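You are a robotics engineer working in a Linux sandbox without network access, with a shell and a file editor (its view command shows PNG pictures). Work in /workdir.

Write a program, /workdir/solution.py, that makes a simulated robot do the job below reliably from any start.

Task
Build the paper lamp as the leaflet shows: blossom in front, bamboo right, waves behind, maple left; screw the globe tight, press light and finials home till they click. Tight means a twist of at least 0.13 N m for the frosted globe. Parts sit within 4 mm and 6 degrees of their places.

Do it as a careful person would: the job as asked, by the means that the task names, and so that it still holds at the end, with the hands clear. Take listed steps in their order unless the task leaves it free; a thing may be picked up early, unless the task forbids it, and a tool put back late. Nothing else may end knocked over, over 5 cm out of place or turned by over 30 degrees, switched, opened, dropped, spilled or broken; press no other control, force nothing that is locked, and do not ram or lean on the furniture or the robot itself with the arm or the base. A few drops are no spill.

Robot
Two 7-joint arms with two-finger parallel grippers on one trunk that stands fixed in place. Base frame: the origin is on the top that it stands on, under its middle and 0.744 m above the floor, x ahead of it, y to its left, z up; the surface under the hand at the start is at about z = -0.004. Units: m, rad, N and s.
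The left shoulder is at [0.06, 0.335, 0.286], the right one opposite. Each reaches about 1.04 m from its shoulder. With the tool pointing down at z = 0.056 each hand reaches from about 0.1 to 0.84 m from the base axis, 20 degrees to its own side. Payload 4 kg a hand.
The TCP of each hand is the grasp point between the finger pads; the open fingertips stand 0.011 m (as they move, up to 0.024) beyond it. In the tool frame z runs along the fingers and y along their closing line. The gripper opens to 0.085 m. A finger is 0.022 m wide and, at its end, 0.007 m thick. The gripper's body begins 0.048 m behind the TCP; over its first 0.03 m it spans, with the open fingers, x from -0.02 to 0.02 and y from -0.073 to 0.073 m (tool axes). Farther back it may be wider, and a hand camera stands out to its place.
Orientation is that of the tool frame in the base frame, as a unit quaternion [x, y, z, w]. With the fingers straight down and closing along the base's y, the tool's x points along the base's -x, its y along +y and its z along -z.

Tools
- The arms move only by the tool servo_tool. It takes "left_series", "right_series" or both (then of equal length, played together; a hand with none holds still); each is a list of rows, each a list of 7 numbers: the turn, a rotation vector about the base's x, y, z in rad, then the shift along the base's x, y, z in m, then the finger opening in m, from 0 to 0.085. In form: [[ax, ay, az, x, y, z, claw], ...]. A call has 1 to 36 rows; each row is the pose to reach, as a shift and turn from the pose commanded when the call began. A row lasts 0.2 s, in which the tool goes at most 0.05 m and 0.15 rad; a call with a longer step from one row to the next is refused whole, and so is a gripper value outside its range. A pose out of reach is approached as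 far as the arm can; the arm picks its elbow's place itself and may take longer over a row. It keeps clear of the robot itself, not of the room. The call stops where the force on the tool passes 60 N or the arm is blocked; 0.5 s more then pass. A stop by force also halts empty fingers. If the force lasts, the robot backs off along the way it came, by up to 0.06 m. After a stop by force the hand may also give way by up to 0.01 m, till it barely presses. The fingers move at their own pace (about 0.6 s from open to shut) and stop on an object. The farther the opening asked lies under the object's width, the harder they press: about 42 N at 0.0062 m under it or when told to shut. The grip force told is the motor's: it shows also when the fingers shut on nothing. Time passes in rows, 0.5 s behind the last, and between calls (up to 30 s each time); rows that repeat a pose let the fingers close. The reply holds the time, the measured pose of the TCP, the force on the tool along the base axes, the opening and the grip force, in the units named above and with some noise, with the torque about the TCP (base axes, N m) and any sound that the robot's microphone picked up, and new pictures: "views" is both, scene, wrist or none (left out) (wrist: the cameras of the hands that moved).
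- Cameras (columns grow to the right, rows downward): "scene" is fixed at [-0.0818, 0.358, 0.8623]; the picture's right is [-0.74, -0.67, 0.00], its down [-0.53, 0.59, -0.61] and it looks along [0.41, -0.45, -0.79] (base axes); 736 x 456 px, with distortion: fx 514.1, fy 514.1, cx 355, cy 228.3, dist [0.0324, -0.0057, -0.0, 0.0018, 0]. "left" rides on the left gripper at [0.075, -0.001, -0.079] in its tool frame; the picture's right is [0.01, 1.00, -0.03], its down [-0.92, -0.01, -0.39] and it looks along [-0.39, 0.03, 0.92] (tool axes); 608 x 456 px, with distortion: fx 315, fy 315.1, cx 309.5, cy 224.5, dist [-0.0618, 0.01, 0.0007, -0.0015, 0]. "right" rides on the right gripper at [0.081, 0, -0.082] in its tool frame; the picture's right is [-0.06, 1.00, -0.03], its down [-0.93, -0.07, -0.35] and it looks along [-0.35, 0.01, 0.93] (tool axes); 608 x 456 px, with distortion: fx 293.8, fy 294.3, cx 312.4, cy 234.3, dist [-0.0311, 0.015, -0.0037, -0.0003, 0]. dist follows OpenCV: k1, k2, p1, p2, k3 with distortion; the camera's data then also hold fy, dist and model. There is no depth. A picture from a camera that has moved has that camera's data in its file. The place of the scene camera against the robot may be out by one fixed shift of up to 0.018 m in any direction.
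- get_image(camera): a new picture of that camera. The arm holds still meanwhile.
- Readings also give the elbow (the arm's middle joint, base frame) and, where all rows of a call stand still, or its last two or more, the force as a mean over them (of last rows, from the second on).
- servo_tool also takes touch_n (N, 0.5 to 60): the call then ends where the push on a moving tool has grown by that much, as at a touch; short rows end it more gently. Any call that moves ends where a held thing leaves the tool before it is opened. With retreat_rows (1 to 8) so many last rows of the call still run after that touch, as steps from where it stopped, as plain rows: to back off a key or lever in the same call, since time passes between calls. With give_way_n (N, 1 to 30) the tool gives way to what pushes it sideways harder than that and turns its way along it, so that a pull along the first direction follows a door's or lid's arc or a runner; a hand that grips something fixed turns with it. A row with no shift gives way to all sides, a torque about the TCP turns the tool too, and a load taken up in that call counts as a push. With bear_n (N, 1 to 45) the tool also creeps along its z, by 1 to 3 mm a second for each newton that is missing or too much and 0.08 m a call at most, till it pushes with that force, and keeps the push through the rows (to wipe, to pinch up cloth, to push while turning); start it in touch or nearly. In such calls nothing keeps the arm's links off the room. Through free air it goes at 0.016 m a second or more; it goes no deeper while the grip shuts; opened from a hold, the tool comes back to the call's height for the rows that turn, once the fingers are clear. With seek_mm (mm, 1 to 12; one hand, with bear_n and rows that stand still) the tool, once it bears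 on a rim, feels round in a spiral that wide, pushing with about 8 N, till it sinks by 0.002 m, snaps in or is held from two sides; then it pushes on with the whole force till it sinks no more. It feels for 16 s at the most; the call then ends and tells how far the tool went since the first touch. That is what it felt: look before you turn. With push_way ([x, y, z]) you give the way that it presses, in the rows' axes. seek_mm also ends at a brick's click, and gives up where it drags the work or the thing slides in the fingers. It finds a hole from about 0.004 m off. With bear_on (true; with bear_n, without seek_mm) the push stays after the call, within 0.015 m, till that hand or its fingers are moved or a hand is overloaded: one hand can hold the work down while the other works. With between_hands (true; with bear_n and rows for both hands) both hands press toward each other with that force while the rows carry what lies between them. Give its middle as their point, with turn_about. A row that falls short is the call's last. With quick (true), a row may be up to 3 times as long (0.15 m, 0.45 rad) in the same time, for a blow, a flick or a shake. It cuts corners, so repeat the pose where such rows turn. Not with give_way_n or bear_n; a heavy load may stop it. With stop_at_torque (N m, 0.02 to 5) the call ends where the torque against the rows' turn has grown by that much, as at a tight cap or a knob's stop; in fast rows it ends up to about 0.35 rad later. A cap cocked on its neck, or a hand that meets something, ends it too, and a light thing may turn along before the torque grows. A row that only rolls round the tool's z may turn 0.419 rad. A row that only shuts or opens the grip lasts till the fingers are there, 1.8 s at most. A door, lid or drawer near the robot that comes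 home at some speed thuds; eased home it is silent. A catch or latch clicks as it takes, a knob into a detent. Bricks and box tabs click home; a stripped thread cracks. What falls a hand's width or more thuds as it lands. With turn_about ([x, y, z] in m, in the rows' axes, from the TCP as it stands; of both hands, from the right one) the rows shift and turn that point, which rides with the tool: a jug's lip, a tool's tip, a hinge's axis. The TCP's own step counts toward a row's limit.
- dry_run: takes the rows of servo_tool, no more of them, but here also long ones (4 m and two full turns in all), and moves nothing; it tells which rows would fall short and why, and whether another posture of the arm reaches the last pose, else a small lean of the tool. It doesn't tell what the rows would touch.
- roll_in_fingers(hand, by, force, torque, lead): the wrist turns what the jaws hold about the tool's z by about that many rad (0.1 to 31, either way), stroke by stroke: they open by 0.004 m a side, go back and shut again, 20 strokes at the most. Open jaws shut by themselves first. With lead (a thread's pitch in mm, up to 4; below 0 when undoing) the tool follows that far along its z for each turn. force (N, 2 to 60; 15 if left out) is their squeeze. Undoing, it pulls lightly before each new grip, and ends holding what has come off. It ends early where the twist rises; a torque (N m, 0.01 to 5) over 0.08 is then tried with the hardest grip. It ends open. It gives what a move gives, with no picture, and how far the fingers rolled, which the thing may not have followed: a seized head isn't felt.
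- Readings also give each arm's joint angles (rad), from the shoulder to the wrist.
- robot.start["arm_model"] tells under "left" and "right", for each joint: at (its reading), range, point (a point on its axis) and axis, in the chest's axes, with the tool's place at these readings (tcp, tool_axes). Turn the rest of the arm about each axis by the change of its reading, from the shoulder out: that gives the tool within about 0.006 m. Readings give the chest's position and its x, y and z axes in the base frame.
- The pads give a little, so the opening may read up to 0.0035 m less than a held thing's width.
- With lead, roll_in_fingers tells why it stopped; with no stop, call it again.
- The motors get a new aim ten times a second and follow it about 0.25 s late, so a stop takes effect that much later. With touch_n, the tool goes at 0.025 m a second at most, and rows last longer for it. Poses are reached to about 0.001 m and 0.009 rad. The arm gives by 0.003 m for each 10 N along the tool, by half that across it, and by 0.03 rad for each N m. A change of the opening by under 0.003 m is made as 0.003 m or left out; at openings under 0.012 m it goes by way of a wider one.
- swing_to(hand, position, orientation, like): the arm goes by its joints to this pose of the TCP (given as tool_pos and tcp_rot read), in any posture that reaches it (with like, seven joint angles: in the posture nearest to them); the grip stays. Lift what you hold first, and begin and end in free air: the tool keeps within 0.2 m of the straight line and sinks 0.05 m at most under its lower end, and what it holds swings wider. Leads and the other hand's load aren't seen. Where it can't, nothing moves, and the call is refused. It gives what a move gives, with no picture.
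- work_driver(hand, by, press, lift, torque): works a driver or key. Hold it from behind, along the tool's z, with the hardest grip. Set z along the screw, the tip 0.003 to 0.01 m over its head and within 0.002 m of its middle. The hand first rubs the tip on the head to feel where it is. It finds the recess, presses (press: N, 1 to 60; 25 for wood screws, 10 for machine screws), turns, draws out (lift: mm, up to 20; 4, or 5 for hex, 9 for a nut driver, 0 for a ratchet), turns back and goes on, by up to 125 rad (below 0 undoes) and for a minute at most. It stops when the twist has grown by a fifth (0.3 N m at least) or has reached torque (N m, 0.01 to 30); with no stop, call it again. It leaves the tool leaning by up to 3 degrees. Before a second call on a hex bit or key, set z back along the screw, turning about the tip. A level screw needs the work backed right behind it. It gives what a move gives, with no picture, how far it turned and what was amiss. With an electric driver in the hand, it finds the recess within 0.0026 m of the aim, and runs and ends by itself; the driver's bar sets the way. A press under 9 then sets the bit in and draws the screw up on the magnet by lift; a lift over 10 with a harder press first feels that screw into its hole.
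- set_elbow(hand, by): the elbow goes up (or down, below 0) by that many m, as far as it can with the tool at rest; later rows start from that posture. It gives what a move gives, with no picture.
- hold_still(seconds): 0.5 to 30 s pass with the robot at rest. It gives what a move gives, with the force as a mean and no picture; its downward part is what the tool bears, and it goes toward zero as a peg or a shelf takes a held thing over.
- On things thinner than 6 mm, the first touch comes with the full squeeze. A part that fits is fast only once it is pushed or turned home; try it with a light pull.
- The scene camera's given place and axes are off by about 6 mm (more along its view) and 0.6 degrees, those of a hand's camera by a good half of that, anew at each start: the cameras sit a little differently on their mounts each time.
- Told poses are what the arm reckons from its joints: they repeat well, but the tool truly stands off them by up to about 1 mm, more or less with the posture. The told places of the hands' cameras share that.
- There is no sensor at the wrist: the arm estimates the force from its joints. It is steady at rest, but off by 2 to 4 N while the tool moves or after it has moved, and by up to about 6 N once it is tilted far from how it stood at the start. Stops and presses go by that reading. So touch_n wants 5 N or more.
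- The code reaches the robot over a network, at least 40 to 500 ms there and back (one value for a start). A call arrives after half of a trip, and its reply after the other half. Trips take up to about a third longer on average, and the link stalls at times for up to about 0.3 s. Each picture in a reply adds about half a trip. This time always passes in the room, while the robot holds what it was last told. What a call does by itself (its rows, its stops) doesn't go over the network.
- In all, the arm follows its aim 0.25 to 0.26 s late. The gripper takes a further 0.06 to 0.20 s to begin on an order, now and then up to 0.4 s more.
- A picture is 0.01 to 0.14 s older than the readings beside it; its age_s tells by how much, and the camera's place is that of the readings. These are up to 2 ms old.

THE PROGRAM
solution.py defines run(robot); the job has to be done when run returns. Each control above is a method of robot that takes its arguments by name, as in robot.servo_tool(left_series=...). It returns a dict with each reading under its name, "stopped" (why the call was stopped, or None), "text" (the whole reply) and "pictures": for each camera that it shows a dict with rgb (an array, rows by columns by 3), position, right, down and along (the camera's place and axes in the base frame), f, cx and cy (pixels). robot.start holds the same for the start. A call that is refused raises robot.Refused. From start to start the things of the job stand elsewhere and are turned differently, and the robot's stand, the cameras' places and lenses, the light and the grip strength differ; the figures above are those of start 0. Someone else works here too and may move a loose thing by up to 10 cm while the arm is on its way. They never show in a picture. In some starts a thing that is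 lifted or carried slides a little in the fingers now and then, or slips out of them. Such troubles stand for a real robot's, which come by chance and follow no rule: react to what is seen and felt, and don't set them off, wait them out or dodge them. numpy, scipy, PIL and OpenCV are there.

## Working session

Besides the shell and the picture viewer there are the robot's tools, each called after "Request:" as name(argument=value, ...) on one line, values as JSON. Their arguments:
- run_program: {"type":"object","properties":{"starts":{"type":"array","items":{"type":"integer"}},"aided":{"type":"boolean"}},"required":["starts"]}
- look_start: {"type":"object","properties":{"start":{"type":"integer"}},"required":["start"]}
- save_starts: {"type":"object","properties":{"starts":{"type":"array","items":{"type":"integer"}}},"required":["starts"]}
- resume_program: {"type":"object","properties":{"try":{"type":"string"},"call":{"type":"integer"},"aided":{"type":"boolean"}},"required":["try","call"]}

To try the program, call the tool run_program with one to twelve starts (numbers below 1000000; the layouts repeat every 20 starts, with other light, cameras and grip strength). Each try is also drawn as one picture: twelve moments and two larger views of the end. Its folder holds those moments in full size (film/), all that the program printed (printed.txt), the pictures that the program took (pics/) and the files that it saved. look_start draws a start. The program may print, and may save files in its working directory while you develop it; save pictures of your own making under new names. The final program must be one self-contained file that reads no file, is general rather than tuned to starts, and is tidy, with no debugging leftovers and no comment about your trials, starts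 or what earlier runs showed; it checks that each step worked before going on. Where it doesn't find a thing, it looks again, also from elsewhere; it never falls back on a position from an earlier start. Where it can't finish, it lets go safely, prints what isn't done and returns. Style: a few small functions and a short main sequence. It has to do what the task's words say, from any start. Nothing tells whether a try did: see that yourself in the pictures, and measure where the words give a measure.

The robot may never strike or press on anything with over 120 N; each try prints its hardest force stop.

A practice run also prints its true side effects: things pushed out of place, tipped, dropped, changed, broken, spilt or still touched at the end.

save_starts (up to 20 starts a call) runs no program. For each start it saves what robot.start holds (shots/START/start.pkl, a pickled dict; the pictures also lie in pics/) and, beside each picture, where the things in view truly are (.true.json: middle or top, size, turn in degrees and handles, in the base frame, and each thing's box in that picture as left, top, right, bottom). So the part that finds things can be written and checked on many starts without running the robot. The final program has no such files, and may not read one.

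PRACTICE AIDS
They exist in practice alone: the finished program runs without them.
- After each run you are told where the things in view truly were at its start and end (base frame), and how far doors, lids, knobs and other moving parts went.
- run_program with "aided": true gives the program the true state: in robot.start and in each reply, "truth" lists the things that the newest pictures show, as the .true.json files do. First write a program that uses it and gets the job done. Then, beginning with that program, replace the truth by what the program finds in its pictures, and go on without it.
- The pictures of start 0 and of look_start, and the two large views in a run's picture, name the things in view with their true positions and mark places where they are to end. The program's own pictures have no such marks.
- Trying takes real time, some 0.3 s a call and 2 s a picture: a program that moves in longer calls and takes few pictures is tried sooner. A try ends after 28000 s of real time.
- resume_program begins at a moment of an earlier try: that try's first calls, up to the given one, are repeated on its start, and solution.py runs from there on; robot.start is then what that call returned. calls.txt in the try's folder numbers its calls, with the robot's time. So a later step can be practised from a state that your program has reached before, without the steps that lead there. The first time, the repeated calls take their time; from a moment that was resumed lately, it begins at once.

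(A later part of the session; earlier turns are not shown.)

View /workdir/v/scene0.jpg

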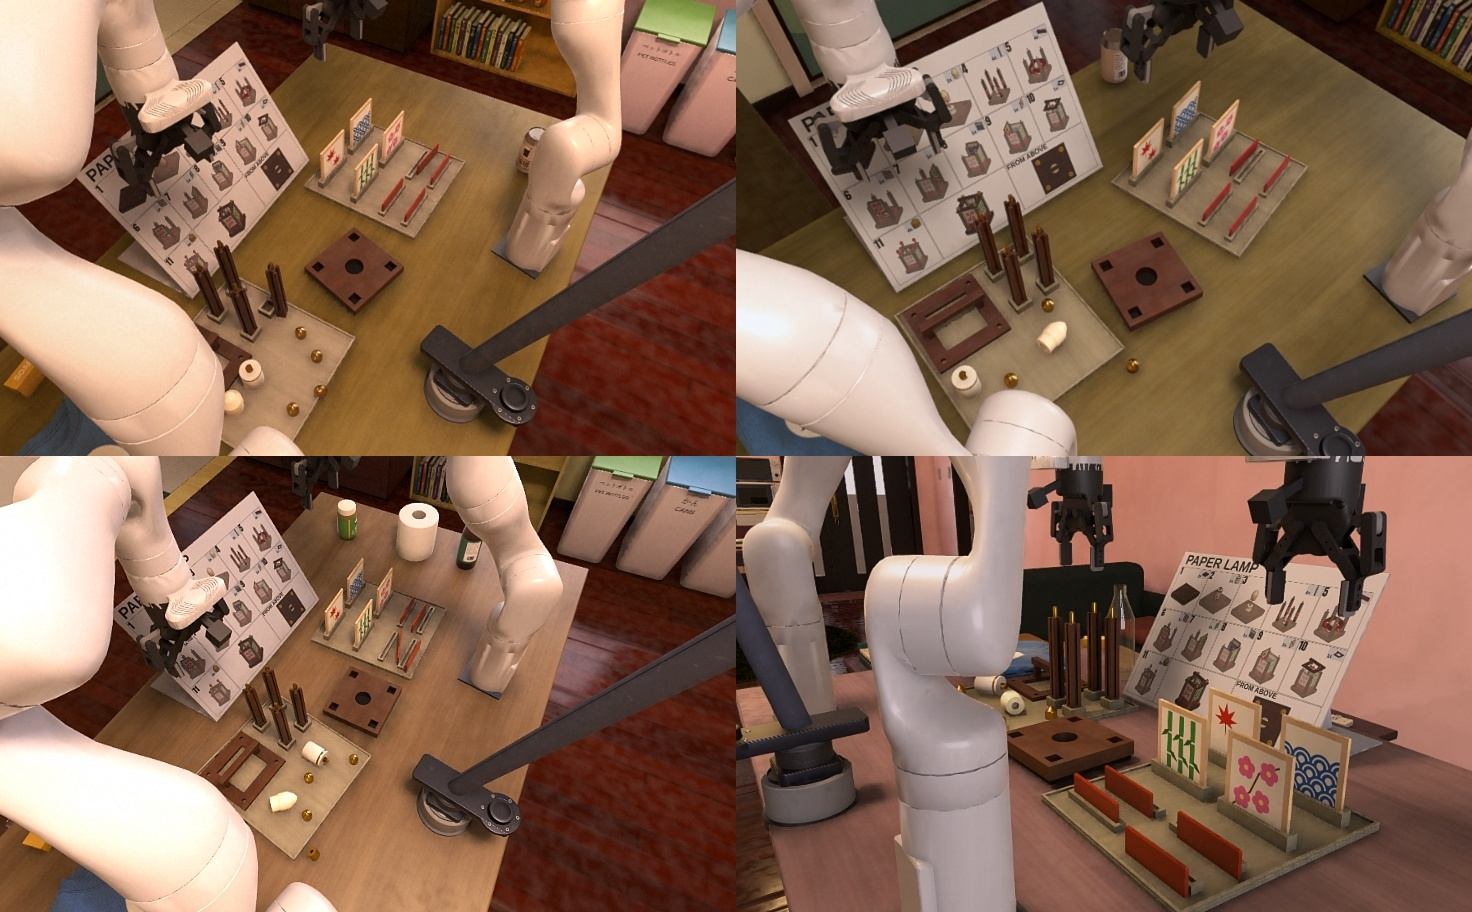

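View /workdir/v/scene4.jpg

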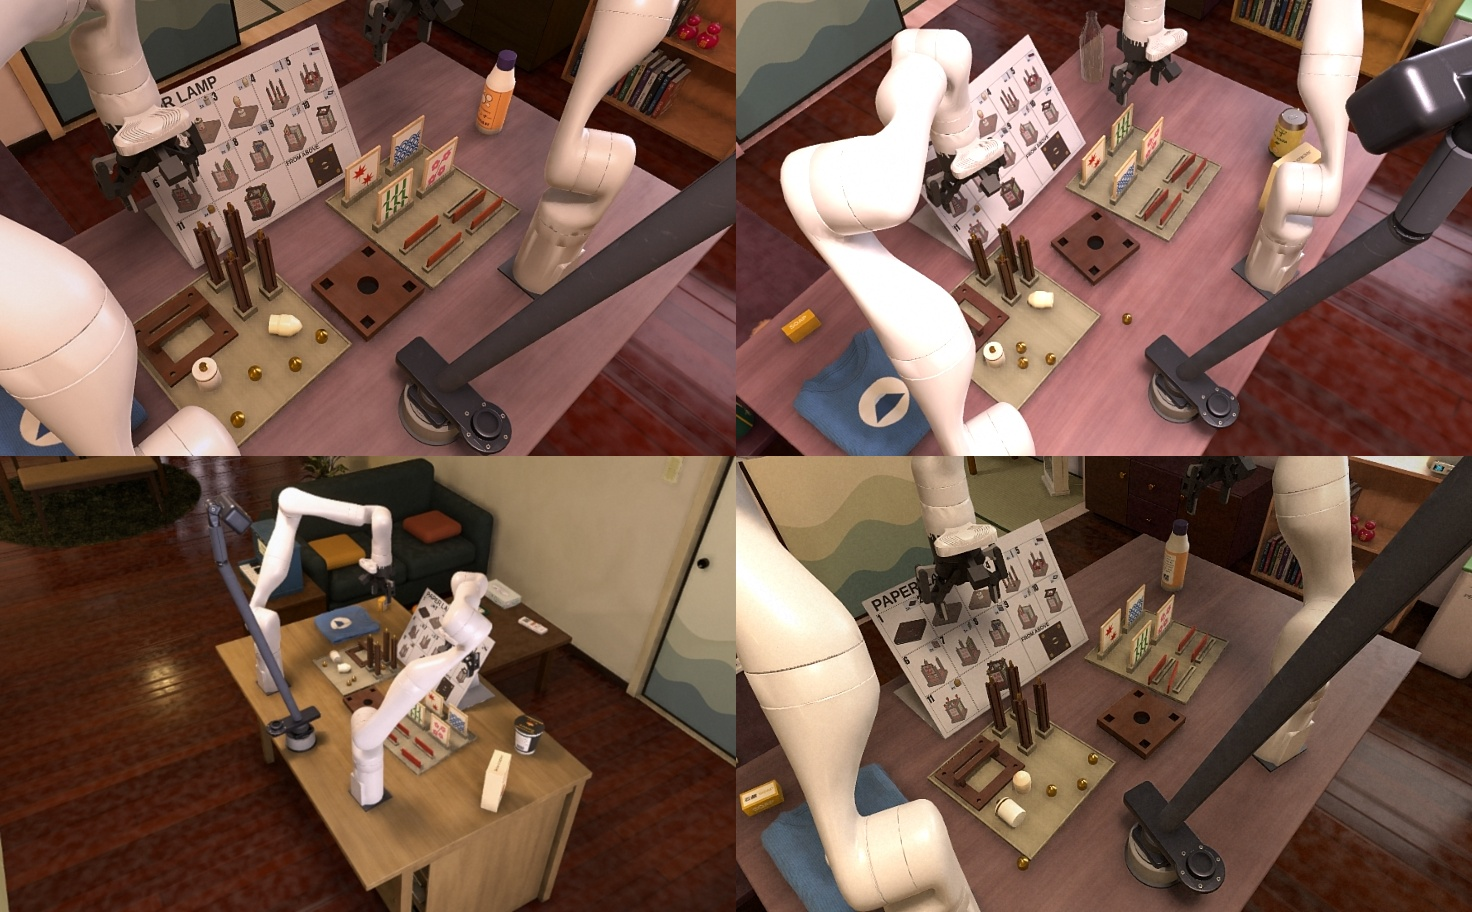

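View /workdir/v/scene8.jpg

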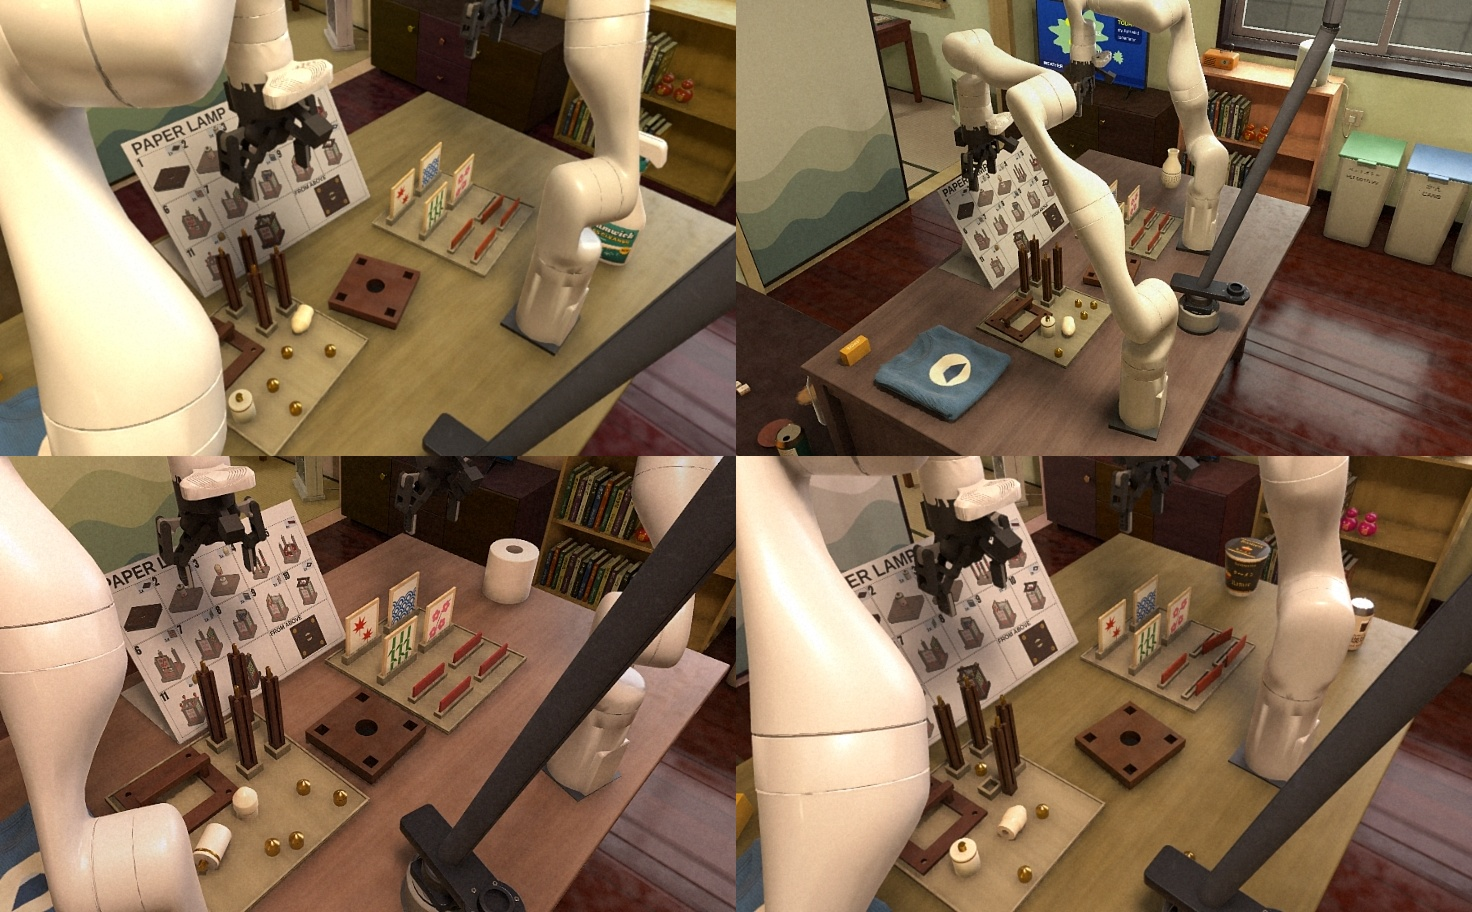

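```bash
cd /workdir && cat > /tmp/a.py <<'E'
import json,pickle,numpy as np
for s in range(20):
    T={}
    for c in ('scene','left','right'):
        j=json.load(open(f'shots/{s}/pics/000_{c}.true.json'))
        for t in j['things']: T[(t['name'],tuple(t['centre']))]=t
    d=pickle.load(open(f'shots/{s}/start.pkl','rb'))
    print('---',s, 'cam',d['pictures']['scene']['position'], d['left_tool_pos'],d['right_tool_pos'])
    o=[]
    for k in sorted(T):
        t=T[k]
        if t['name'] in('lacquered slat','blossom panel','wave panel','maple panel') and t['tilt']<10: continue
        if t['name']=='grooved post' and t['tilt']<10: o.append(f"P{t['yaw']:.0f}"); continue
        o.append(f"{t['name'].split()[-1] if 'panel' not in t['name'] else t['name'][:3]}{t['centre']} y{t['yaw']:.0f} t{t['tilt']}"+(f" S{t['size'][0]}" if 'base' in t['name'] else ''))
    print('; '.join(o))
E
python3 /tmp/a.py; python3 -c "
import cv2,scipy,numpy,PIL;print(cv2.__version__,scipy.__version__,numpy.__version__)"; python3 -c "import torch"; python3 -c "import sklearn"; python3 -c "import matplotlib"; which gcc g++ cc
```

```text
--- 0 cam [-0.0818  0.358   0.8623] [0.438, 0.1394, 0.3296] [0.4879, -0.239, 0.3283]
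bam[0.414, -0.234, 0.052] y101 t2; light[0.264, 0.221, 0.03] y90 t0; globe[0.253, 0.272, 0.028] y166 t0; P121; P103; P103; P103; base[0.282, -0.053, 0.011] y-92 t0 S0.137; frame[0.346, 0.271, 0.025] y103 t0
--- 1 cam [-0.1183  0.3289  0.8654] [0.4571, 0.2947, 0.2871] [0.3723, -0.0535, 0.3483]
bam[0.41, -0.134, 0.047] y-68 t0; light[0.269, 0.342, 0.026] y-47 t0; globe[0.273, 0.2, 0.015] y-69 t92; P97; P97; P97; P97; base[0.283, 0.028, 0.007] y-93 t0 S0.131; frame[0.376, 0.315, 0.021] y96 t0
--- 2 cam [-0.0143  0.3321  0.8361] [0.4471, 0.107, 0.2748] [0.5362, -0.3459, 0.2798]
bam[0.363, -0.259, 0.049] y-82 t0; light[0.263, 0.062, 0.018] y100 t90; globe[0.258, 0.171, 0.017] y-131 t92; P88; P88; P88; P88; base[0.259, -0.101, 0.009] y-83 t0 S0.131; frame[0.374, 0.165, 0.023] y-90 t0
--- 3 cam [-0.1136 -0.795   0.3815] [0.4547, 0.0664, 0.2678] [0.461, -0.3751, 0.2632]
bam[0.399, -0.248, 0.059] y-93 t0; light[0.369, 0.245, 0.025] y-60 t90; globe[0.353, 0.14, 0.024] y77 t92; P87; P87; P87; P87; base[0.331, -0.07, 0.016] y-89 t0 S0.146; frame[0.478, 0.223, 0.03] y87 t0
--- 4 cam [-0.1579  0.3151  0.8677] [0.4277, 0.1682, 0.2637] [0.3848, -0.2517, 0.3453]
bam[0.329, -0.212, 0.055] y94 t1; light[0.261, 0.246, 0.032] y-72 t0; globe[0.257, 0.098, 0.02] y-134 t92; P95; P95; P95; P95; base[0.227, -0.058, 0.012] y4 t0 S0.143; frame[0.361, 0.239, 0.026] y95 t0
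--- 5 cam [-0.2063  0.3842  1.1612] [0.448, 0.1027, 0.2695] [0.4478, -0.3086, 0.2653]
bam[0.535, -0.35, 0.052] y105 t1; light[0.279, 0.218, 0.03] y-43 t0; globe[0.319, 0.077, 0.018] y44 t92; P100; P-169; P85; P100; base[0.344, -0.097, 0.01] y-88 t0 S0.137; frame[0.385, 0.218, 0.024] y-170 t0
--- 6 cam [-0.6181 -1.3972  1.4765] [0.5326, 0.2786, 0.2535] [0.4886, -0.2376, 0.2545]
bam[0.379, -0.154, 0.051] y-86 t0; light[0.338, 0.325, 0.019] y58 t90; globe[0.33, 0.242, 0.018] y-21 t92; P87; P87; P87; P87; base[0.286, 0.011, 0.01] y-94 t0 S0.137; frame[0.458, 0.28, 0.024] y-92 t0
--- 7 cam [-0.2348  0.2774  0.7741] [0.4497, 0.094, 0.2672] [0.4819, -0.4787, 0.2888]
bam[0.393, -0.254, 0.048] y-66 t0; light[0.197, 0.176, 0.018] y14 t90; globe[0.233, 0.131, 0.025] y162 t0; P110; P110; P108; P110; base[0.237, -0.143, 0.009] y-76 t0 S0.129; frame[0.308, 0.182, 0.022] y110 t0
--- 8 cam [-0.0744  0.3074  0.771 ] [0.3736, -0.0493, 0.3336] [0.4074, -0.6325, 0.297]
bam[0.346, -0.411, 0.045] y-86 t0; light[0.33, 0.113, 0.025] y157 t0; globe[0.379, -0.058, 0.014] y113 t92; P95; P95; P95; P95; base[0.326, -0.196, 0.006] y-163 t0 S0.129; frame[0.446, 0.082, 0.019] y95 t0
--- 9 cam [-0.1233  1.181   1.0325] [0.5415, 0.0431, 0.3257] [0.4541, -0.4325, 0.3322]
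bam[0.297, -0.29, 0.044] y-98 t0; light[0.334, 0.171, 0.023] y-126 t0; globe[0.289, 0.151, 0.012] y113 t92; P78; P78; P78; P78; base[0.256, -0.104, 0.005] y-89 t0 S0.13; frame[0.423, 0.148, 0.018] y74 t0
--- 10 cam [-0.2787  0.3026  0.7377] [0.4505, 0.0931, 0.3086] [0.4531, -0.3007, 0.2878]
bam[0.414, -0.219, 0.06] y107 t1; light[0.216, 0.244, 0.025] y137 t90; globe[0.26, 0.171, 0.034] y-77 t0; P105; P105; P105; P105; base[0.295, -0.068, 0.015] y-73 t0 S0.149; frame[0.344, 0.248, 0.03] y105 t0
--- 11 cam [-0.1258  0.3491  0.7243] [0.4508, -0.0904, 0.2853] [0.4229, -0.4479, 0.2779]
bam[0.369, -0.404, 0.05] y91 t2; light[0.301, 0.112, 0.03] y-88 t0; globe[0.298, 0.026, 0.018] y-73 t92; P103; P93; P93; P93; base[0.258, -0.203, 0.011] y-98 t0 S0.131; frame[0.402, 0.1, 0.024] y93 t0
--- 12 cam [-0.0207 -0.069   0.9878] [0.4488, 0.1011, 0.3039] [0.4432, -0.3151, 0.2726]
bam[0.403, -0.243, 0.049] y-71 t0; light[0.25, 0.242, 0.027] y-47 t0; globe[0.272, 0.181, 0.024] y114 t0; P104; P104; P104; P104; base[0.294, -0.076, 0.007] y-74 t0 S0.139; frame[0.358, 0.231, 0.021] y104 t0
--- 13 cam [-0.0644 -0.2928  0.8605] [0.4192, 0.4218, 0.3377] [0.4583, -0.0349, 0.2473]
bam[0.343, -0.061, 0.056] y-96 t0; light[0.383, 0.44, 0.022] y20 t90; globe[0.353, 0.339, 0.021] y-138 t92; P74; P74; P74; P74; base[0.264, 0.144, 0.013] y-99 t0 S0.144; frame[0.476, 0.379, 0.027] y74 t0
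--- 14 cam [ 0.0498 -0.011   0.99  ] [0.4197, 0.1892, 0.3197] [0.4969, -0.22, 0.2862]
bam[0.408, -0.12, 0.048] y-80 t0; light[0.253, 0.345, 0.027] y-41 t0; globe[0.26, 0.267, 0.015] y87 t92; P107; P103; P103; P103; base[0.316, 0.035, 0.007] y-169 t0 S0.136; frame[0.357, 0.344, 0.021] y102 t0
--- 15 cam [-0.0367  0.3162  0.8154] [0.5435, 0.0243, 0.2797] [0.54, -0.3615, 0.2575]
bam[0.504, -0.412, 0.046] y-83 t0; light[0.308, 0.199, 0.015] y-98 t90; globe[0.275, 0.099, 0.014] y129 t92; P98; P98; P-83; P98; base[0.379, -0.113, 0.006] y77 t0 S0.133; frame[0.418, 0.198, 0.02] y98 t0
--- 16 cam [ 0.0678 -0.1448  1.0313] [0.4359, 0.1471, 0.2742] [0.4398, -0.3196, 0.2934]
bam[0.498, -0.22, 0.057] y95 t0; light[0.249, 0.184, 0.022] y86 t90; globe[0.321, 0.207, 0.031] y-1 t0; P96; P96; P96; P96; base[0.28, -0.068, 0.013] y-83 t0 S0.146; frame[0.415, 0.243, 0.027] y-79 t0
--- 17 cam [-0.1664  0.2475  0.7882] [0.583, 0.0913, 0.2719] [0.5276, -0.3948, 0.2573]
bam[0.461, -0.254, 0.051] y-64 t0; light[0.237, 0.174, 0.019] y-87 t90; globe[0.295, 0.118, 0.018] y-87 t92; P103; P103; P-76; P103; base[0.296, -0.082, 0.011] y16 t0 S0.133; frame[0.401, 0.219, 0.024] y-167 t0
--- 18 cam [ 0.2217 -0.8013  0.65  ] [0.4561, 0.059, 0.2703] [0.495, -0.2999, 0.291]
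bam[0.461, -0.249, 0.056] y100 t2; light[0.232, 0.215, 0.023] y-95 t90; globe[0.307, 0.161, 0.021] y174 t92; P100; P100; P100; P100; base[0.333, -0.076, 0.014] y-79 t0 S0.139; frame[0.413, 0.211, 0.028] y107 t0
--- 19 cam [ 0.0838 -0.1243  1.0086] [0.4467, 0.1084, 0.2935] [0.5003, -0.2134, 0.3042]
bam[0.503, -0.308, 0.047] y97 t1; light[0.276, 0.227, 0.016] y-23 t90; globe[0.285, 0.151, 0.014] y-40 t92; P106; P105; P105; P105; base[0.29, -0.029, 0.007] y-80 t0 S0.13; frame[0.373, 0.285, 0.021] y105 t0
4.12.0 1.16.1 2.3.5Traceback (most recent call last):
  File "<string>", line 1, in <module>
    import torch
ModuleNotFoundError: No module named 'torch'
Traceback (most recent call last):
  File "<string>", line 1, in <module>
    import sklearn
ModuleNotFoundError: No module named 'sklearn'
Traceback (most recent call last):
  File "<string>", line 1, in <module>
    import matplotlib
ModuleNotFoundError: No module named 'matplotlib'
which: no gcc in (/usr/local/sbin:/usr/local/bin:/usr/sbin:/usr/bin:/sbin:/bin)
which: no g++ in (/usr/local/sbin:/usr/local/bin:/usr/sbin:/usr/bin:/sbin:/bin)
which: no cc in (/usr/local/sbin:/usr/local/bin:/usr/sbin:/usr/bin:/sbin:/bin)
```

View /workdir/v/scene12.jpg

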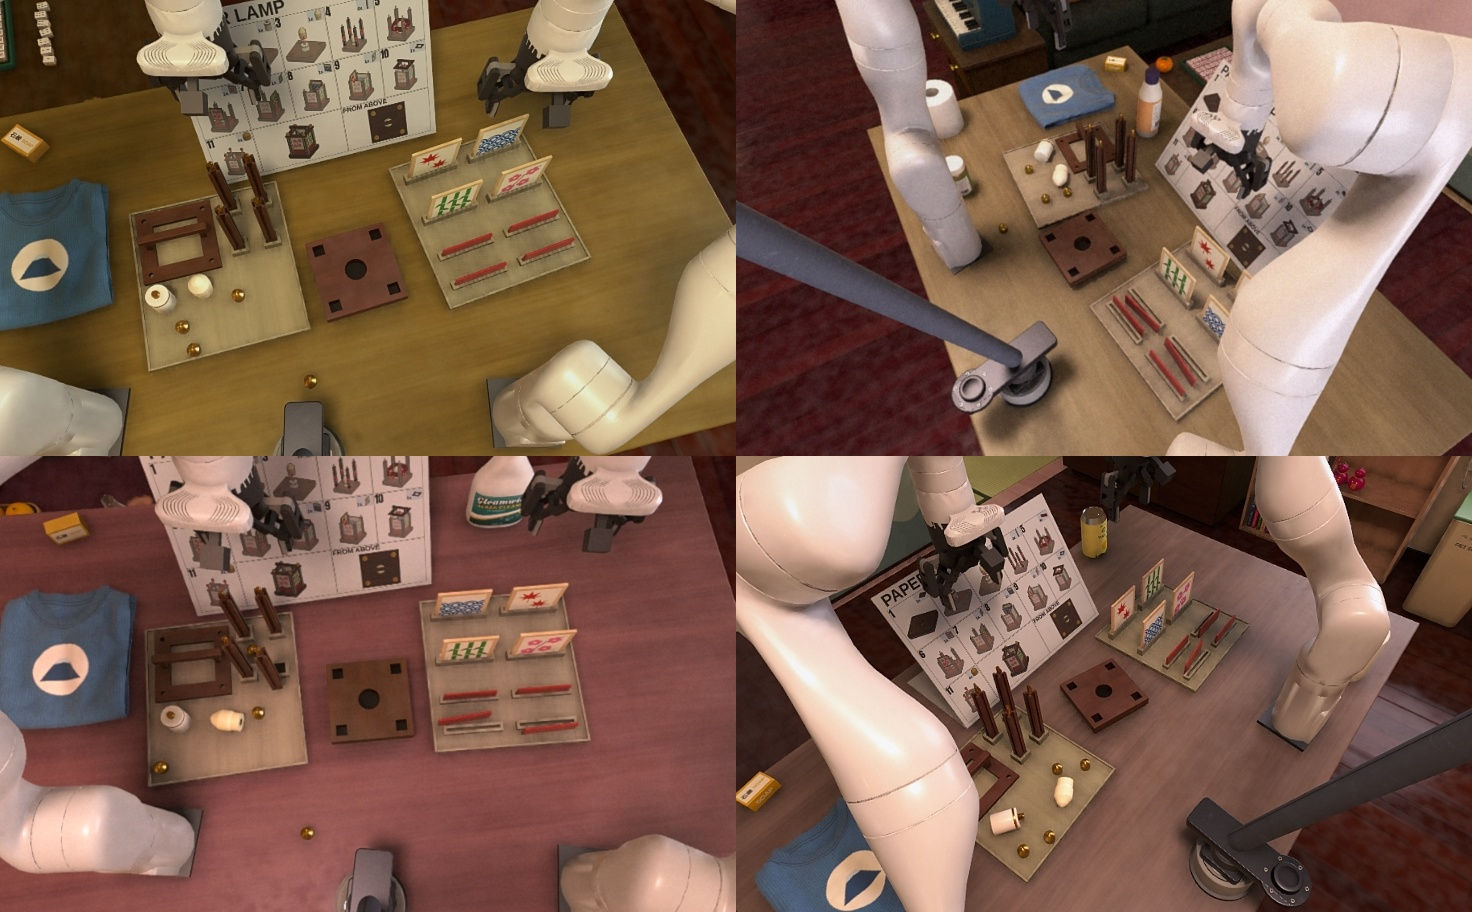

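View /workdir/v/scene16.jpg

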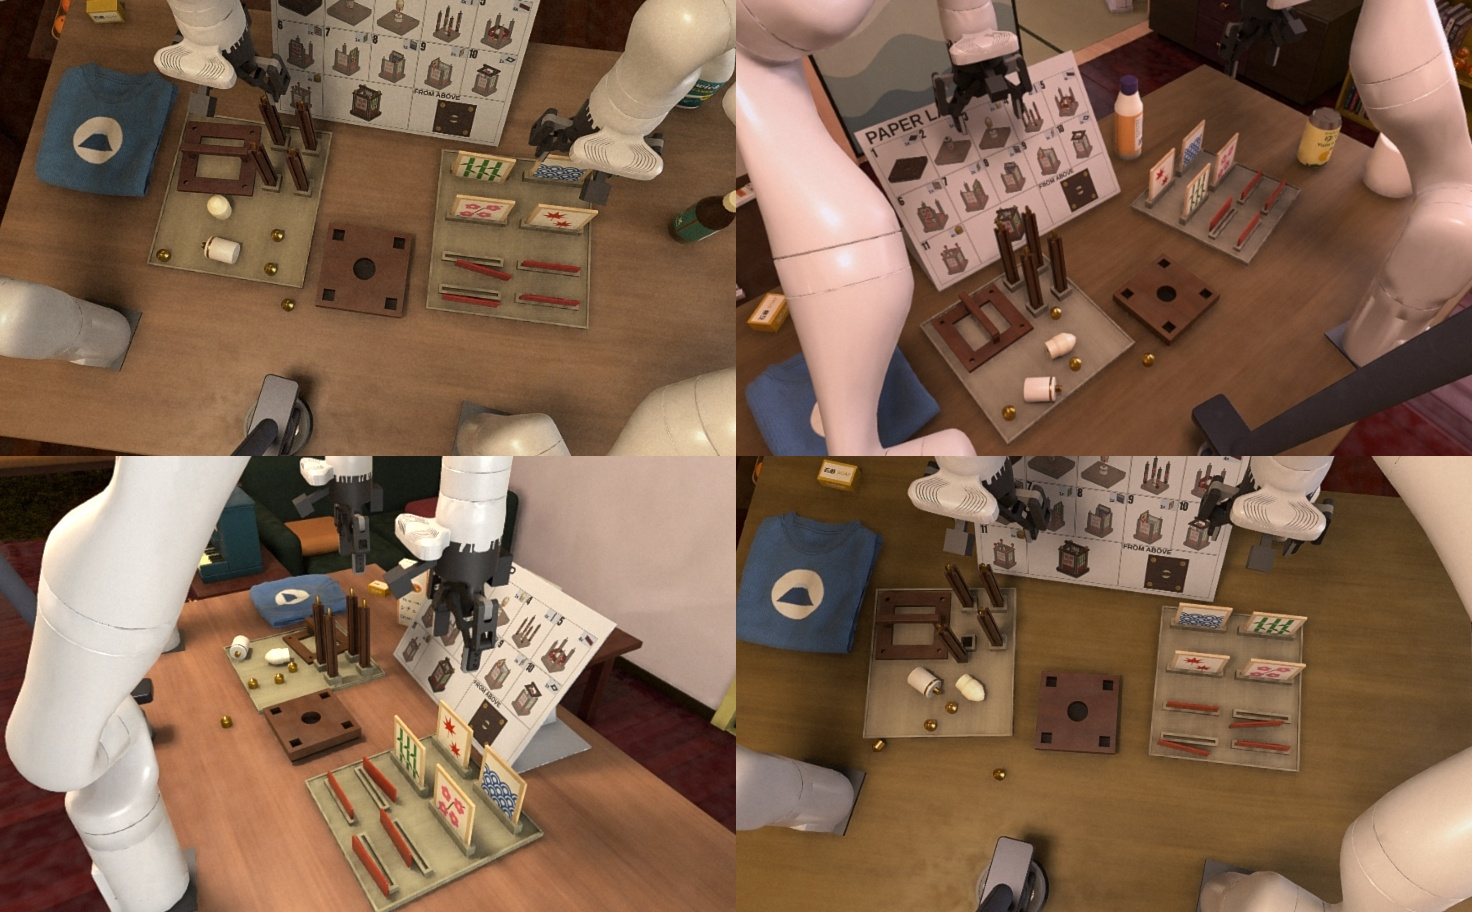

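```bash
mkdir -p /workdir/dev && cd /workdir && cat > dev/xlib.py <<'E'
import pickle, time
import numpy as np, cv2
from scipy.spatial.transform import Rotation as Rot
np.set_printoptions(precision=4, suppress=True, linewidth=200)
A=np.array
def down(yaw=0.0):
    return Rot.from_euler('z',yaw).as_matrix()@np.diag([-1.,1,-1])
def rv(v): return Rot.from_rotvec(v).as_matrix()
class Arm:
    def __init__(s,robot,side):
        s.r,s.side=robot,side; s.take(robot.start); s.grip=min(0.085,s.w); s.n=0
        pic=robot.start['pictures'].get(side) or robot.get_image(camera=side)['pictures'][side]
        s.camR=s.R.T@A([pic['right'],pic['down'],pic['along']]).T; s.camp=s.R.T@(pic['position']-s.p)
        s.cp,s.cR=s.p.copy(),s.R.copy()
    def take(s,r):
        s.last=r; k=s.side
        s.p=A(r[k+'_tool_pos']); s.R=Rot.from_quat(r[k+'_tcp_rot']).as_matrix(); s.w=r[k+'_grip_width']; s.F=A(r[k+'_ft_force']); s.M=A(r[k+'_moment']); s.q=A(r[k+'_joint angles'])
        return r
    def move(s,p=None,R=None,grip=None,v=0.04,w=0.14,hold=0,**kw):
        p=s.cp if p is None else A(p,float); R=s.cR if R is None else R
        if grip is not None: s.grip=grip
        while True:
            d=p-s.cp; a=Rot.from_matrix(R@s.cR.T).as_rotvec()
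            n=max(1,int(np.ceil(max(np.linalg.norm(d)/v,np.linalg.norm(a)/w))))
            m=min(n,36-hold)
            rows=[[*map(float,a*i/n),*map(float,d*i/n),float(s.grip)] for i in range(1,m+1)]
            if m==n: rows+=[rows[-1]]*hold
            r=s.take(s.r.servo_tool(**{s.side+'_series':rows},**kw))
            s.cp=s.cp+d*m/n; s.cR=rv(a*m/n)@s.cR
            if r['stopped'] or 'bear_n' in kw or 'give_way_n' in kw:
                print('stopped',r['stopped']); s.cp,s.cR=s.p.copy(),s.R.copy(); return r
            if m==n: return r
    def swing(s,p,R,**kw):
        r=s.take(s.r.swing_to(hand=s.side,position=[*map(float,p)],orientation=[*map(float,Rot.from_matrix(R).as_quat())],**kw))
        s.cp,s.cR=A(p,float),R; return r
    def pose_for(s,target,dist,R):
        cam=A(target)-dist*(R@s.camR[:,2]); return cam-R@s.camp
    def snap(s,name):
        r=s.r.get_image(camera=s.side); pic=r['pictures'][s.side]
        pickle.dump(dict(pic=pic,p=s.p,R=s.R,w=s.w,truth=r.get('truth')),open(name+'.pkl','wb'))
        return pic
    def err(s):
        return (s.p-s.cp)*1000, Rot.from_matrix(s.R@s.cR.T).as_rotvec()
def things(r,name): return [t for t in r['truth'] if name in t['name']]
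E
cat > dev/e1.py <<'E'
def run(robot):
    L,R=Arm(robot,'left'),Arm(robot,'right')
    print(robot.start['truth'])
    R.move([0.35,-0.45,0.35])
    print(R.last['text']); print(R.err())
    Rl=rv([0,0,0.22])@rv([0,-0.45,0])@down()
    i=0
    for tgt in ([0.55,0.1,0.19],[0.57,0,0.19],[0.6,-0.1,0.19],[0.56,-0.12,0.1],[0.53,-0.03,0.1],[0.51,0.05,0.12]):
        p=L.pose_for(tgt,0.24,Rl); p[2]=max(p[2],0.24)
        L.move(p,Rl); print(p,L.err(),L.q); L.snap(f'leaf{i}'); i+=1
    L.move([0.3,0.0,0.3],down())
    for nm,tgt,d in (('base',[0.282,-0.053,0.026],0.3),('base2',[0.282,-0.053,0.026],0.18),('up',[0.282,-0.053,0.026],0.36),('post',[0.321,0.102,0.172],0.16),('post2',[0.37,0.15,0.172],0.2),('frame',[0.346,0.271,0.04],0.32),('light',[0.25,0.22,0.04],0.3),('light2',[0.22,0.24,0.04],0.18)):
        L.move(L.pose_for(tgt,d,down()),down()); print(nm,L.p,L.err(),L.q,L.F); L.snap(nm)
    print(robot.get_image(camera='left')['text'])
    L.move(L.p+[0,0,0.2])
    for nm,tgt,d in (('slats',[0.32,-0.31,0.03],0.3),('slats2',[0.3,-0.31,0.03],0.2),('up2',[0.3,-0.31,0.03],0.3),('pan',[0.45,-0.29,0.07],0.26)):
        R.move(R.pose_for(tgt,d,down()),down()); print(nm,R.p,R.err(),R.q,R.F); R.snap(nm)
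E
cat dev/xlib.py dev/e1.py > solution.py
```

```text
(no output)
```

Request:
run_program(starts=[0], aided=true)

```text
start 0: the program ran to its end; ended at 35 s after 40 calls; force stops 0; side effects: none; picture: runs/002_start0/film.png
truly, at the start (base frame, m): lamp base middle [0.282, -0.053, 0.011], turned -92.0 degrees; grooved post middle [0.405, 0.183, 0.087], turned 103.0 degrees; grooved post middle [0.417, 0.131, 0.087], turned 103.0 degrees; grooved post middle [0.333, 0.167, 0.087], turned 103.0 degrees; grooved post middle [0.321, 0.102, 0.087], turned 121.0 degrees; lacquered slat middle [0.317, -0.378, 0.018], turned 101.0 degrees; blossom panel middle [0.438, -0.355, 0.052], turned -79.0 degrees; lacquered slat middle [0.294, -0.257, 0.018], turned 101.0 degrees; bamboo panel middle [0.414, -0.234, 0.052], turned 101.0 degrees; lacquered slat middle [0.358, -0.386, 0.018], turned 97.0 degrees; wave panel middle [0.521, -0.339, 0.052], turned -79.0 degrees; lacquered slat middle [0.347, -0.247, 0.018], turned -79.0 degrees; maple panel middle [0.497, -0.218, 0.052], turned 101.0 degrees; top frame middle [0.346, 0.271, 0.025], turned 103.0 degrees; battery light middle [0.264, 0.221, 0.03], turned 90.0 degrees; frosted globe middle [0.253, 0.272, 0.028], turned 166.0 degrees
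truly, at the end (base frame, m): lamp base middle [0.282, -0.053, 0.011], turned -92.0 degrees; grooved post middle [0.406, 0.183, 0.087], turned 103.0 degrees; grooved post middle [0.334, 0.167, 0.087], turned 103.0 degrees; grooved post middle [0.322, 0.102, 0.087], turned 121.0 degrees; lacquered slat middle [0.317, -0.378, 0.018], turned 101.0 degrees; blossom panel middle [0.438, -0.355, 0.052], turned -79.0 degrees; lacquered slat middle [0.294, -0.257, 0.018], turned 101.0 degrees; bamboo panel middle [0.414, -0.234, 0.052], turned 101.0 degrees; lacquered slat middle [0.358, -0.386, 0.018], turned 97.0 degrees; wave panel middle [0.521, -0.339, 0.052], turned -79.0 degrees; lacquered slat middle [0.347, -0.247, 0.018], turned -79.0 degrees; maple panel middle [0.497, -0.218, 0.052], turned 101.0 degrees; top frame middle [0.347, 0.271, 0.025], turned 103.0 degrees; battery light middle [0.265, 0.221, 0.03], turned 90.0 degrees; frosted globe middle [0.254, 0.272, 0.028], turned 166.0 degrees; brass finial middle [0.178, 0.212, 0.013], turned -17.0 degrees
 0.0062, -0.0014])) [ 0.784  0.752 -0.447  0.899  0.738  1.454  1.763]
[ 0.4856 -0.143   0.24  ] (array([-0.5502, -0.4312, -0.1   ]), array([-0.0009, -0.0005, -0.0003])) [ 0.84   0.766 -0.429  1.1    0.764  1.306  1.573]
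[ 0.4556 -0.053   0.24  ] (array([ 0.5498, -0.4312,  0.2   ]), array([-0.0009, -0.0005, -0.0003])) [ 0.717  0.557 -0.452  1.489  0.749  1.136  1.503]
[0.4356 0.027  0.24  ] (array([ 0.1498, -0.0312,  0.    ]), array([-0.0011,  0.0014, -0.0002])) [ 0.592  0.389 -0.466  1.756  0.724  1.004  1.513]
base [ 0.2407 -0.0614  0.2222] (array([ 0.0329, -0.24  , -0.2177]), array([ 0.004, -0.004,  0.   ])) [ 0.672  0.463 -0.682  1.663  0.321  1.133  1.698] [ 0.   1.1 -0.4]
base2 [ 0.2874 -0.0577  0.1111] (array([ 0.2157, -0.524 , -0.7705]), array([ 0.002, -0.002,  0.   ])) [ 0.653  0.653 -0.59   1.766  0.463  0.866  1.686] [0.7 0.  1.3]
up [ 0.2174 -0.0634  0.2776] (array([-0.0085, -0.248 , -0.0913]), array([-0.   , -0.006,  0.   ])) [ 0.677  0.393 -0.735  1.574  0.276  1.278  1.688] [ 0.2 -0.2  1.5]
post [0.3336 0.0984 0.2397] (array([-0.3371, -0.088 ,  0.254 ]), array([-0.002, -0.002,  0.   ])) [ 0.136  0.262 -0.695  1.855  0.188  1.087  2.239] [0.6 2.2 2.8]
post2 [0.3673 0.145  0.277 ] (array([-0.1314, -0.16  ,  0.7049]), array([-0.004, -0.004,  0.   ])) [-0.019  0.211 -0.67   1.773  0.14   1.201  2.45 ] [0.2 1.3 0.9]
frame [0.2967 0.262  0.2548] (array([-0.2142, -0.176 , -0.0423]), array([-0.004, -0.008,  0.002])) [-0.291 -0.087 -0.511  2.108 -0.051  1.101  2.946] [ 0.1 -0.2  1.3]
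light [0.2084 0.212  0.236 ] (array([-0.2671,  0.16  , -0.4177]), array([ 0.002, -0.006,  0.   ])) [-0.173 -0.258 -0.634  2.267 -0.168  1.087  2.773] [1.  0.5 1.8]
light2 [0.2253 0.2354 0.1255] (array([ 0.1157, -0.424 , -0.3705]), array([-0.   , -0.002,  0.   ])) [-0.147  0.115 -0.709  2.519  0.147  0.538  2.457] [0.1 0.2 0.1]
taken
slats [ 0.2959 -0.3125  0.2292] (array([ 0.33, -0.35,  0.25]), array([-0.004,  0.   ,  0.002])) [-1.395  0.396 -1.819  2.175  0.433  1.11   2.496] [ 0.4 -0.1  0. ]
slats2 [ 0.3108 -0.3115  0.1353] (array([-0.08, -0.4 , -0.1 ]), array([0.   , 0.   , 0.002])) [-0.915  0.461 -1.278  2.33   0.649  0.782  2.316] [ 0.5  0.1 -0.5]
up2 [ 0.2755 -0.313   0.2288] (array([-0.07, -0.85, -0.15]), array([ 0.   , -0.002,  0.   ])) [-1.525  0.398 -1.951  2.222  0.415  1.108  2.494] [ 1.8  0.9 -0.8]
pan [ 0.4397 -0.2913  0.2307] (array([ 0.006,  0.43 , -0.83 ]), array([0.   , 0.006, 0.002])) [-0.723  0.541 -1.225  1.791  0.543  1.21   2.482] [-0.7  0.6 -1. ]
```

```bash
cd /workdir; ls runs/002_start0 runs/002_start0/pics; cut -c1-300 runs/002_start0/printed.txt | head -30; head -5 runs/002_start0/calls.txt | cut -c1-300; cat > dev/mont.py <<'E'
import sys,pickle,cv2,numpy as np
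def load(f):
    if f.endswith('.pkl'): return pickle.load(open(f,'rb'))['pic']['rgb'][...,::-1].copy()
    return cv2.imread(f)
def mont(ims,cols,out,scale=1):
    h=max(i.shape[0] for i in ims); w=max(i.shape[1] for i in ims)
    ims=[cv2.copyMakeBorder(i,0,h-i.shape[0],0,w-i.shape[1],0) for i in ims]
    while len(ims)%cols: ims.append(np.zeros_like(ims[0]))
    m=np.vstack([np.hstack(ims[i:i+cols]) for i in range(0,len(ims),cols)])
    if scale!=1: m=cv2.resize(m,None,fx=scale,fy=scale,interpolation=cv2.INTER_CUBIC if scale>1 else cv2.INTER_AREA)
    cv2.imwrite(out,m,[cv2.IMWRITE_JPEG_QUALITY,92])
if __name__=='__main__':
    cols=int(sys.argv[1]); scale=float(sys.argv[2]); fs=sys.argv[3:]
    ims=[load(f) for f in fs]
    if scale<0: ims=[i[::-1,::-1].copy() for i in ims]; scale=-scale
    for i,f in zip(ims,fs): cv2.putText(i,f.split('/')[-1],(3,14),0,0.5,(0,255,255),1)
    mont(ims,cols,'/workdir/v/m.jpg',scale)
E
python3 dev/mont.py 2 -1.5 runs/002_start0/leaf[1245].pkl
```

```text
runs/002_start0:
base.pkl
base2.pkl
calls.txt
film
film.png
frame.pkl
leaf0.pkl
leaf1.pkl
leaf2.pkl
leaf3.pkl
leaf4.pkl
leaf5.pkl
light.pkl
light2.pkl
pan.pkl
pics
post.pkl
post2.pkl
printed.txt
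slats.pkl
slats2.pkl
solution.py
up.pkl
up2.pkl

runs/002_start0/pics:
000_left.json
000_left.png
000_right.json
000_right.png
000_scene.json
000_scene.png
003_left.json
003_left.png
006_left.json
006_left.png
008_left.json
008_left.png
010_left.json
010_left.png
012_left.json
012_left.png
015_left.json
015_left.png
018_left.json
018_left.png
020_left.json
020_left.png
023_left.json
023_left.png
025_left.json
025_left.png
027_left.json
027_left.png
029_left.json
029_left.png
032_left.json
032_left.png
034_left.json
034_left.png
035_left.json
035_left.png
039_right.json
039_right.png
041_right.json
041_right.png
043_right.json
043_right.png
046_right.json
046_right.png
[{'name': 'lamp base', 'centre': [0.282, -0.053, 0.011], 'size': [0.137, 0.137, 0.03], 'yaw': -92.0, 'tilt': 0, 'foot_top_z': [-0.004, 0.026]}, {'name': 'grooved post', 'centre': [0.405, 0.183, 0.087], 'size': [0.018, 0.018, 0.17], 'yaw': 103.0, 'tilt': 0, 'foot_top_z': [0.002, 0.172]}, {'name': 'gr
time: 3.0
left_tool_pos: [0.438, 0.1395, 0.3296]
left_tcp_rot: [0.0, 1.0, 0.0, -0.001]
left_ft_force: [0.1, 0.1, 0.2]
left_moment: [-0.01, 0.02, 0.0]
left_grip_width: 0.0852
left_finger_force: 0.1
left_joint angles: [-0.005, 0.344, -0.674, 1.445, 0.215, 1.426, 2.471]
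left_elbow: [0.198, 0.3379, 0.6829]
right_tool_pos: [0.3503, -0.4493, 0.3497]
right_tcp_rot: [-0.001, 1.0, 0.0, -0.001]
right_ft_force: [1.9, 0.2, 0.5]
right_moment: [0.04, 0.3, -0.1]
right_grip_width: 0.0852
right_finger_force: 0.0
right_joint angles: [-1.632, 0.387, -1.681, 1.688, 0.386, 1.504, 3.058]
right_elbow: [0.038, -0.482, 0.678]
right joints allow a turn about the tool's z of: [6.283, -0.698]
chest position: [-0.0001, 0.0001, 0.2858]
chest axes: [[1.0, 0.0, 0.0], [0.0, 1.0, 0.0], [0.0, 0.0, 1.0]]
(array([ 0.3,  0.7, -0.3]), array([0.   , 0.002, 0.002]))
[0.4756 0.077  0.3092] (array([ 0.3498, -0.3312,  0.0689]), array([ 0.0011,  0.0036, -0.0017])) [ 0.403  0.293 -0.494  1.644  0.606  1.094  1.813]
[ 0.4956 -0.023   0.3092] (array([-0.0502, -0.5312, -0.5311]), array([ 0.0015,  0.0037, -0.0036])) [ 0.602  0.501 -0.485  1.349  0.686  1.257  1.716]
[ 0.5256 -0.123   0.3092] (array([ 0.0498, -0.6312, -1.1311]), array([ 0.0027,  0.0062, -0.0014])) [ 0.784  0.752 -0.447  0.899  0.738  1.454  1.763]
[ 0.4856 -0.143   0.24  ] (array([-0.5502, -0.4312, -0.1   ]), array([-0.0009, -0.0005, -0.0003])) [ 0.84   0.766 -0.429  1.1    0.764  1.306  1.573]
[ 0.4556 -0.053   0.24  ] (array([ 0.5498, -0.4312,  0.2   ]), array([-0.0009, -0.0005, -0.0003])) [ 0.717  0.557 -0.452  1.489  0.749  1.136  1.503]
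[0.4356 0.027  0.24  ] (array([ 0.1498, -0.0312,  0.    ]), array([-0.0011,  0.0014, -0.0002])) [ 0.592  0.389 -0.466  1.756  0.724  1.004  1.513]
base [ 0.2407 -0.0614  0.2222] (array([ 0.0329, -0.24  , -0.2177]), array([ 0.004, -0.004,  0.   ])) [ 0.672  0.463 -0.682  1.663  0.321  1.133  1.698] [ 0.   1.1 -0.4]
base2 [ 0.2874 -0.0577  0.1111] (array([ 0.2157, -0.524 , -0.7705]), array([ 0.002, -0.002,  0.   ])) [ 0.653  0.653 -0.59   1.766  0.463  0.866  1.686] [0.7 0.  1.3]
1 3.0 s servo_tool
2 4.4 s servo_tool
3 4.5 s get_image
4 5.9 s servo_tool
5 6.0 s get_image
```

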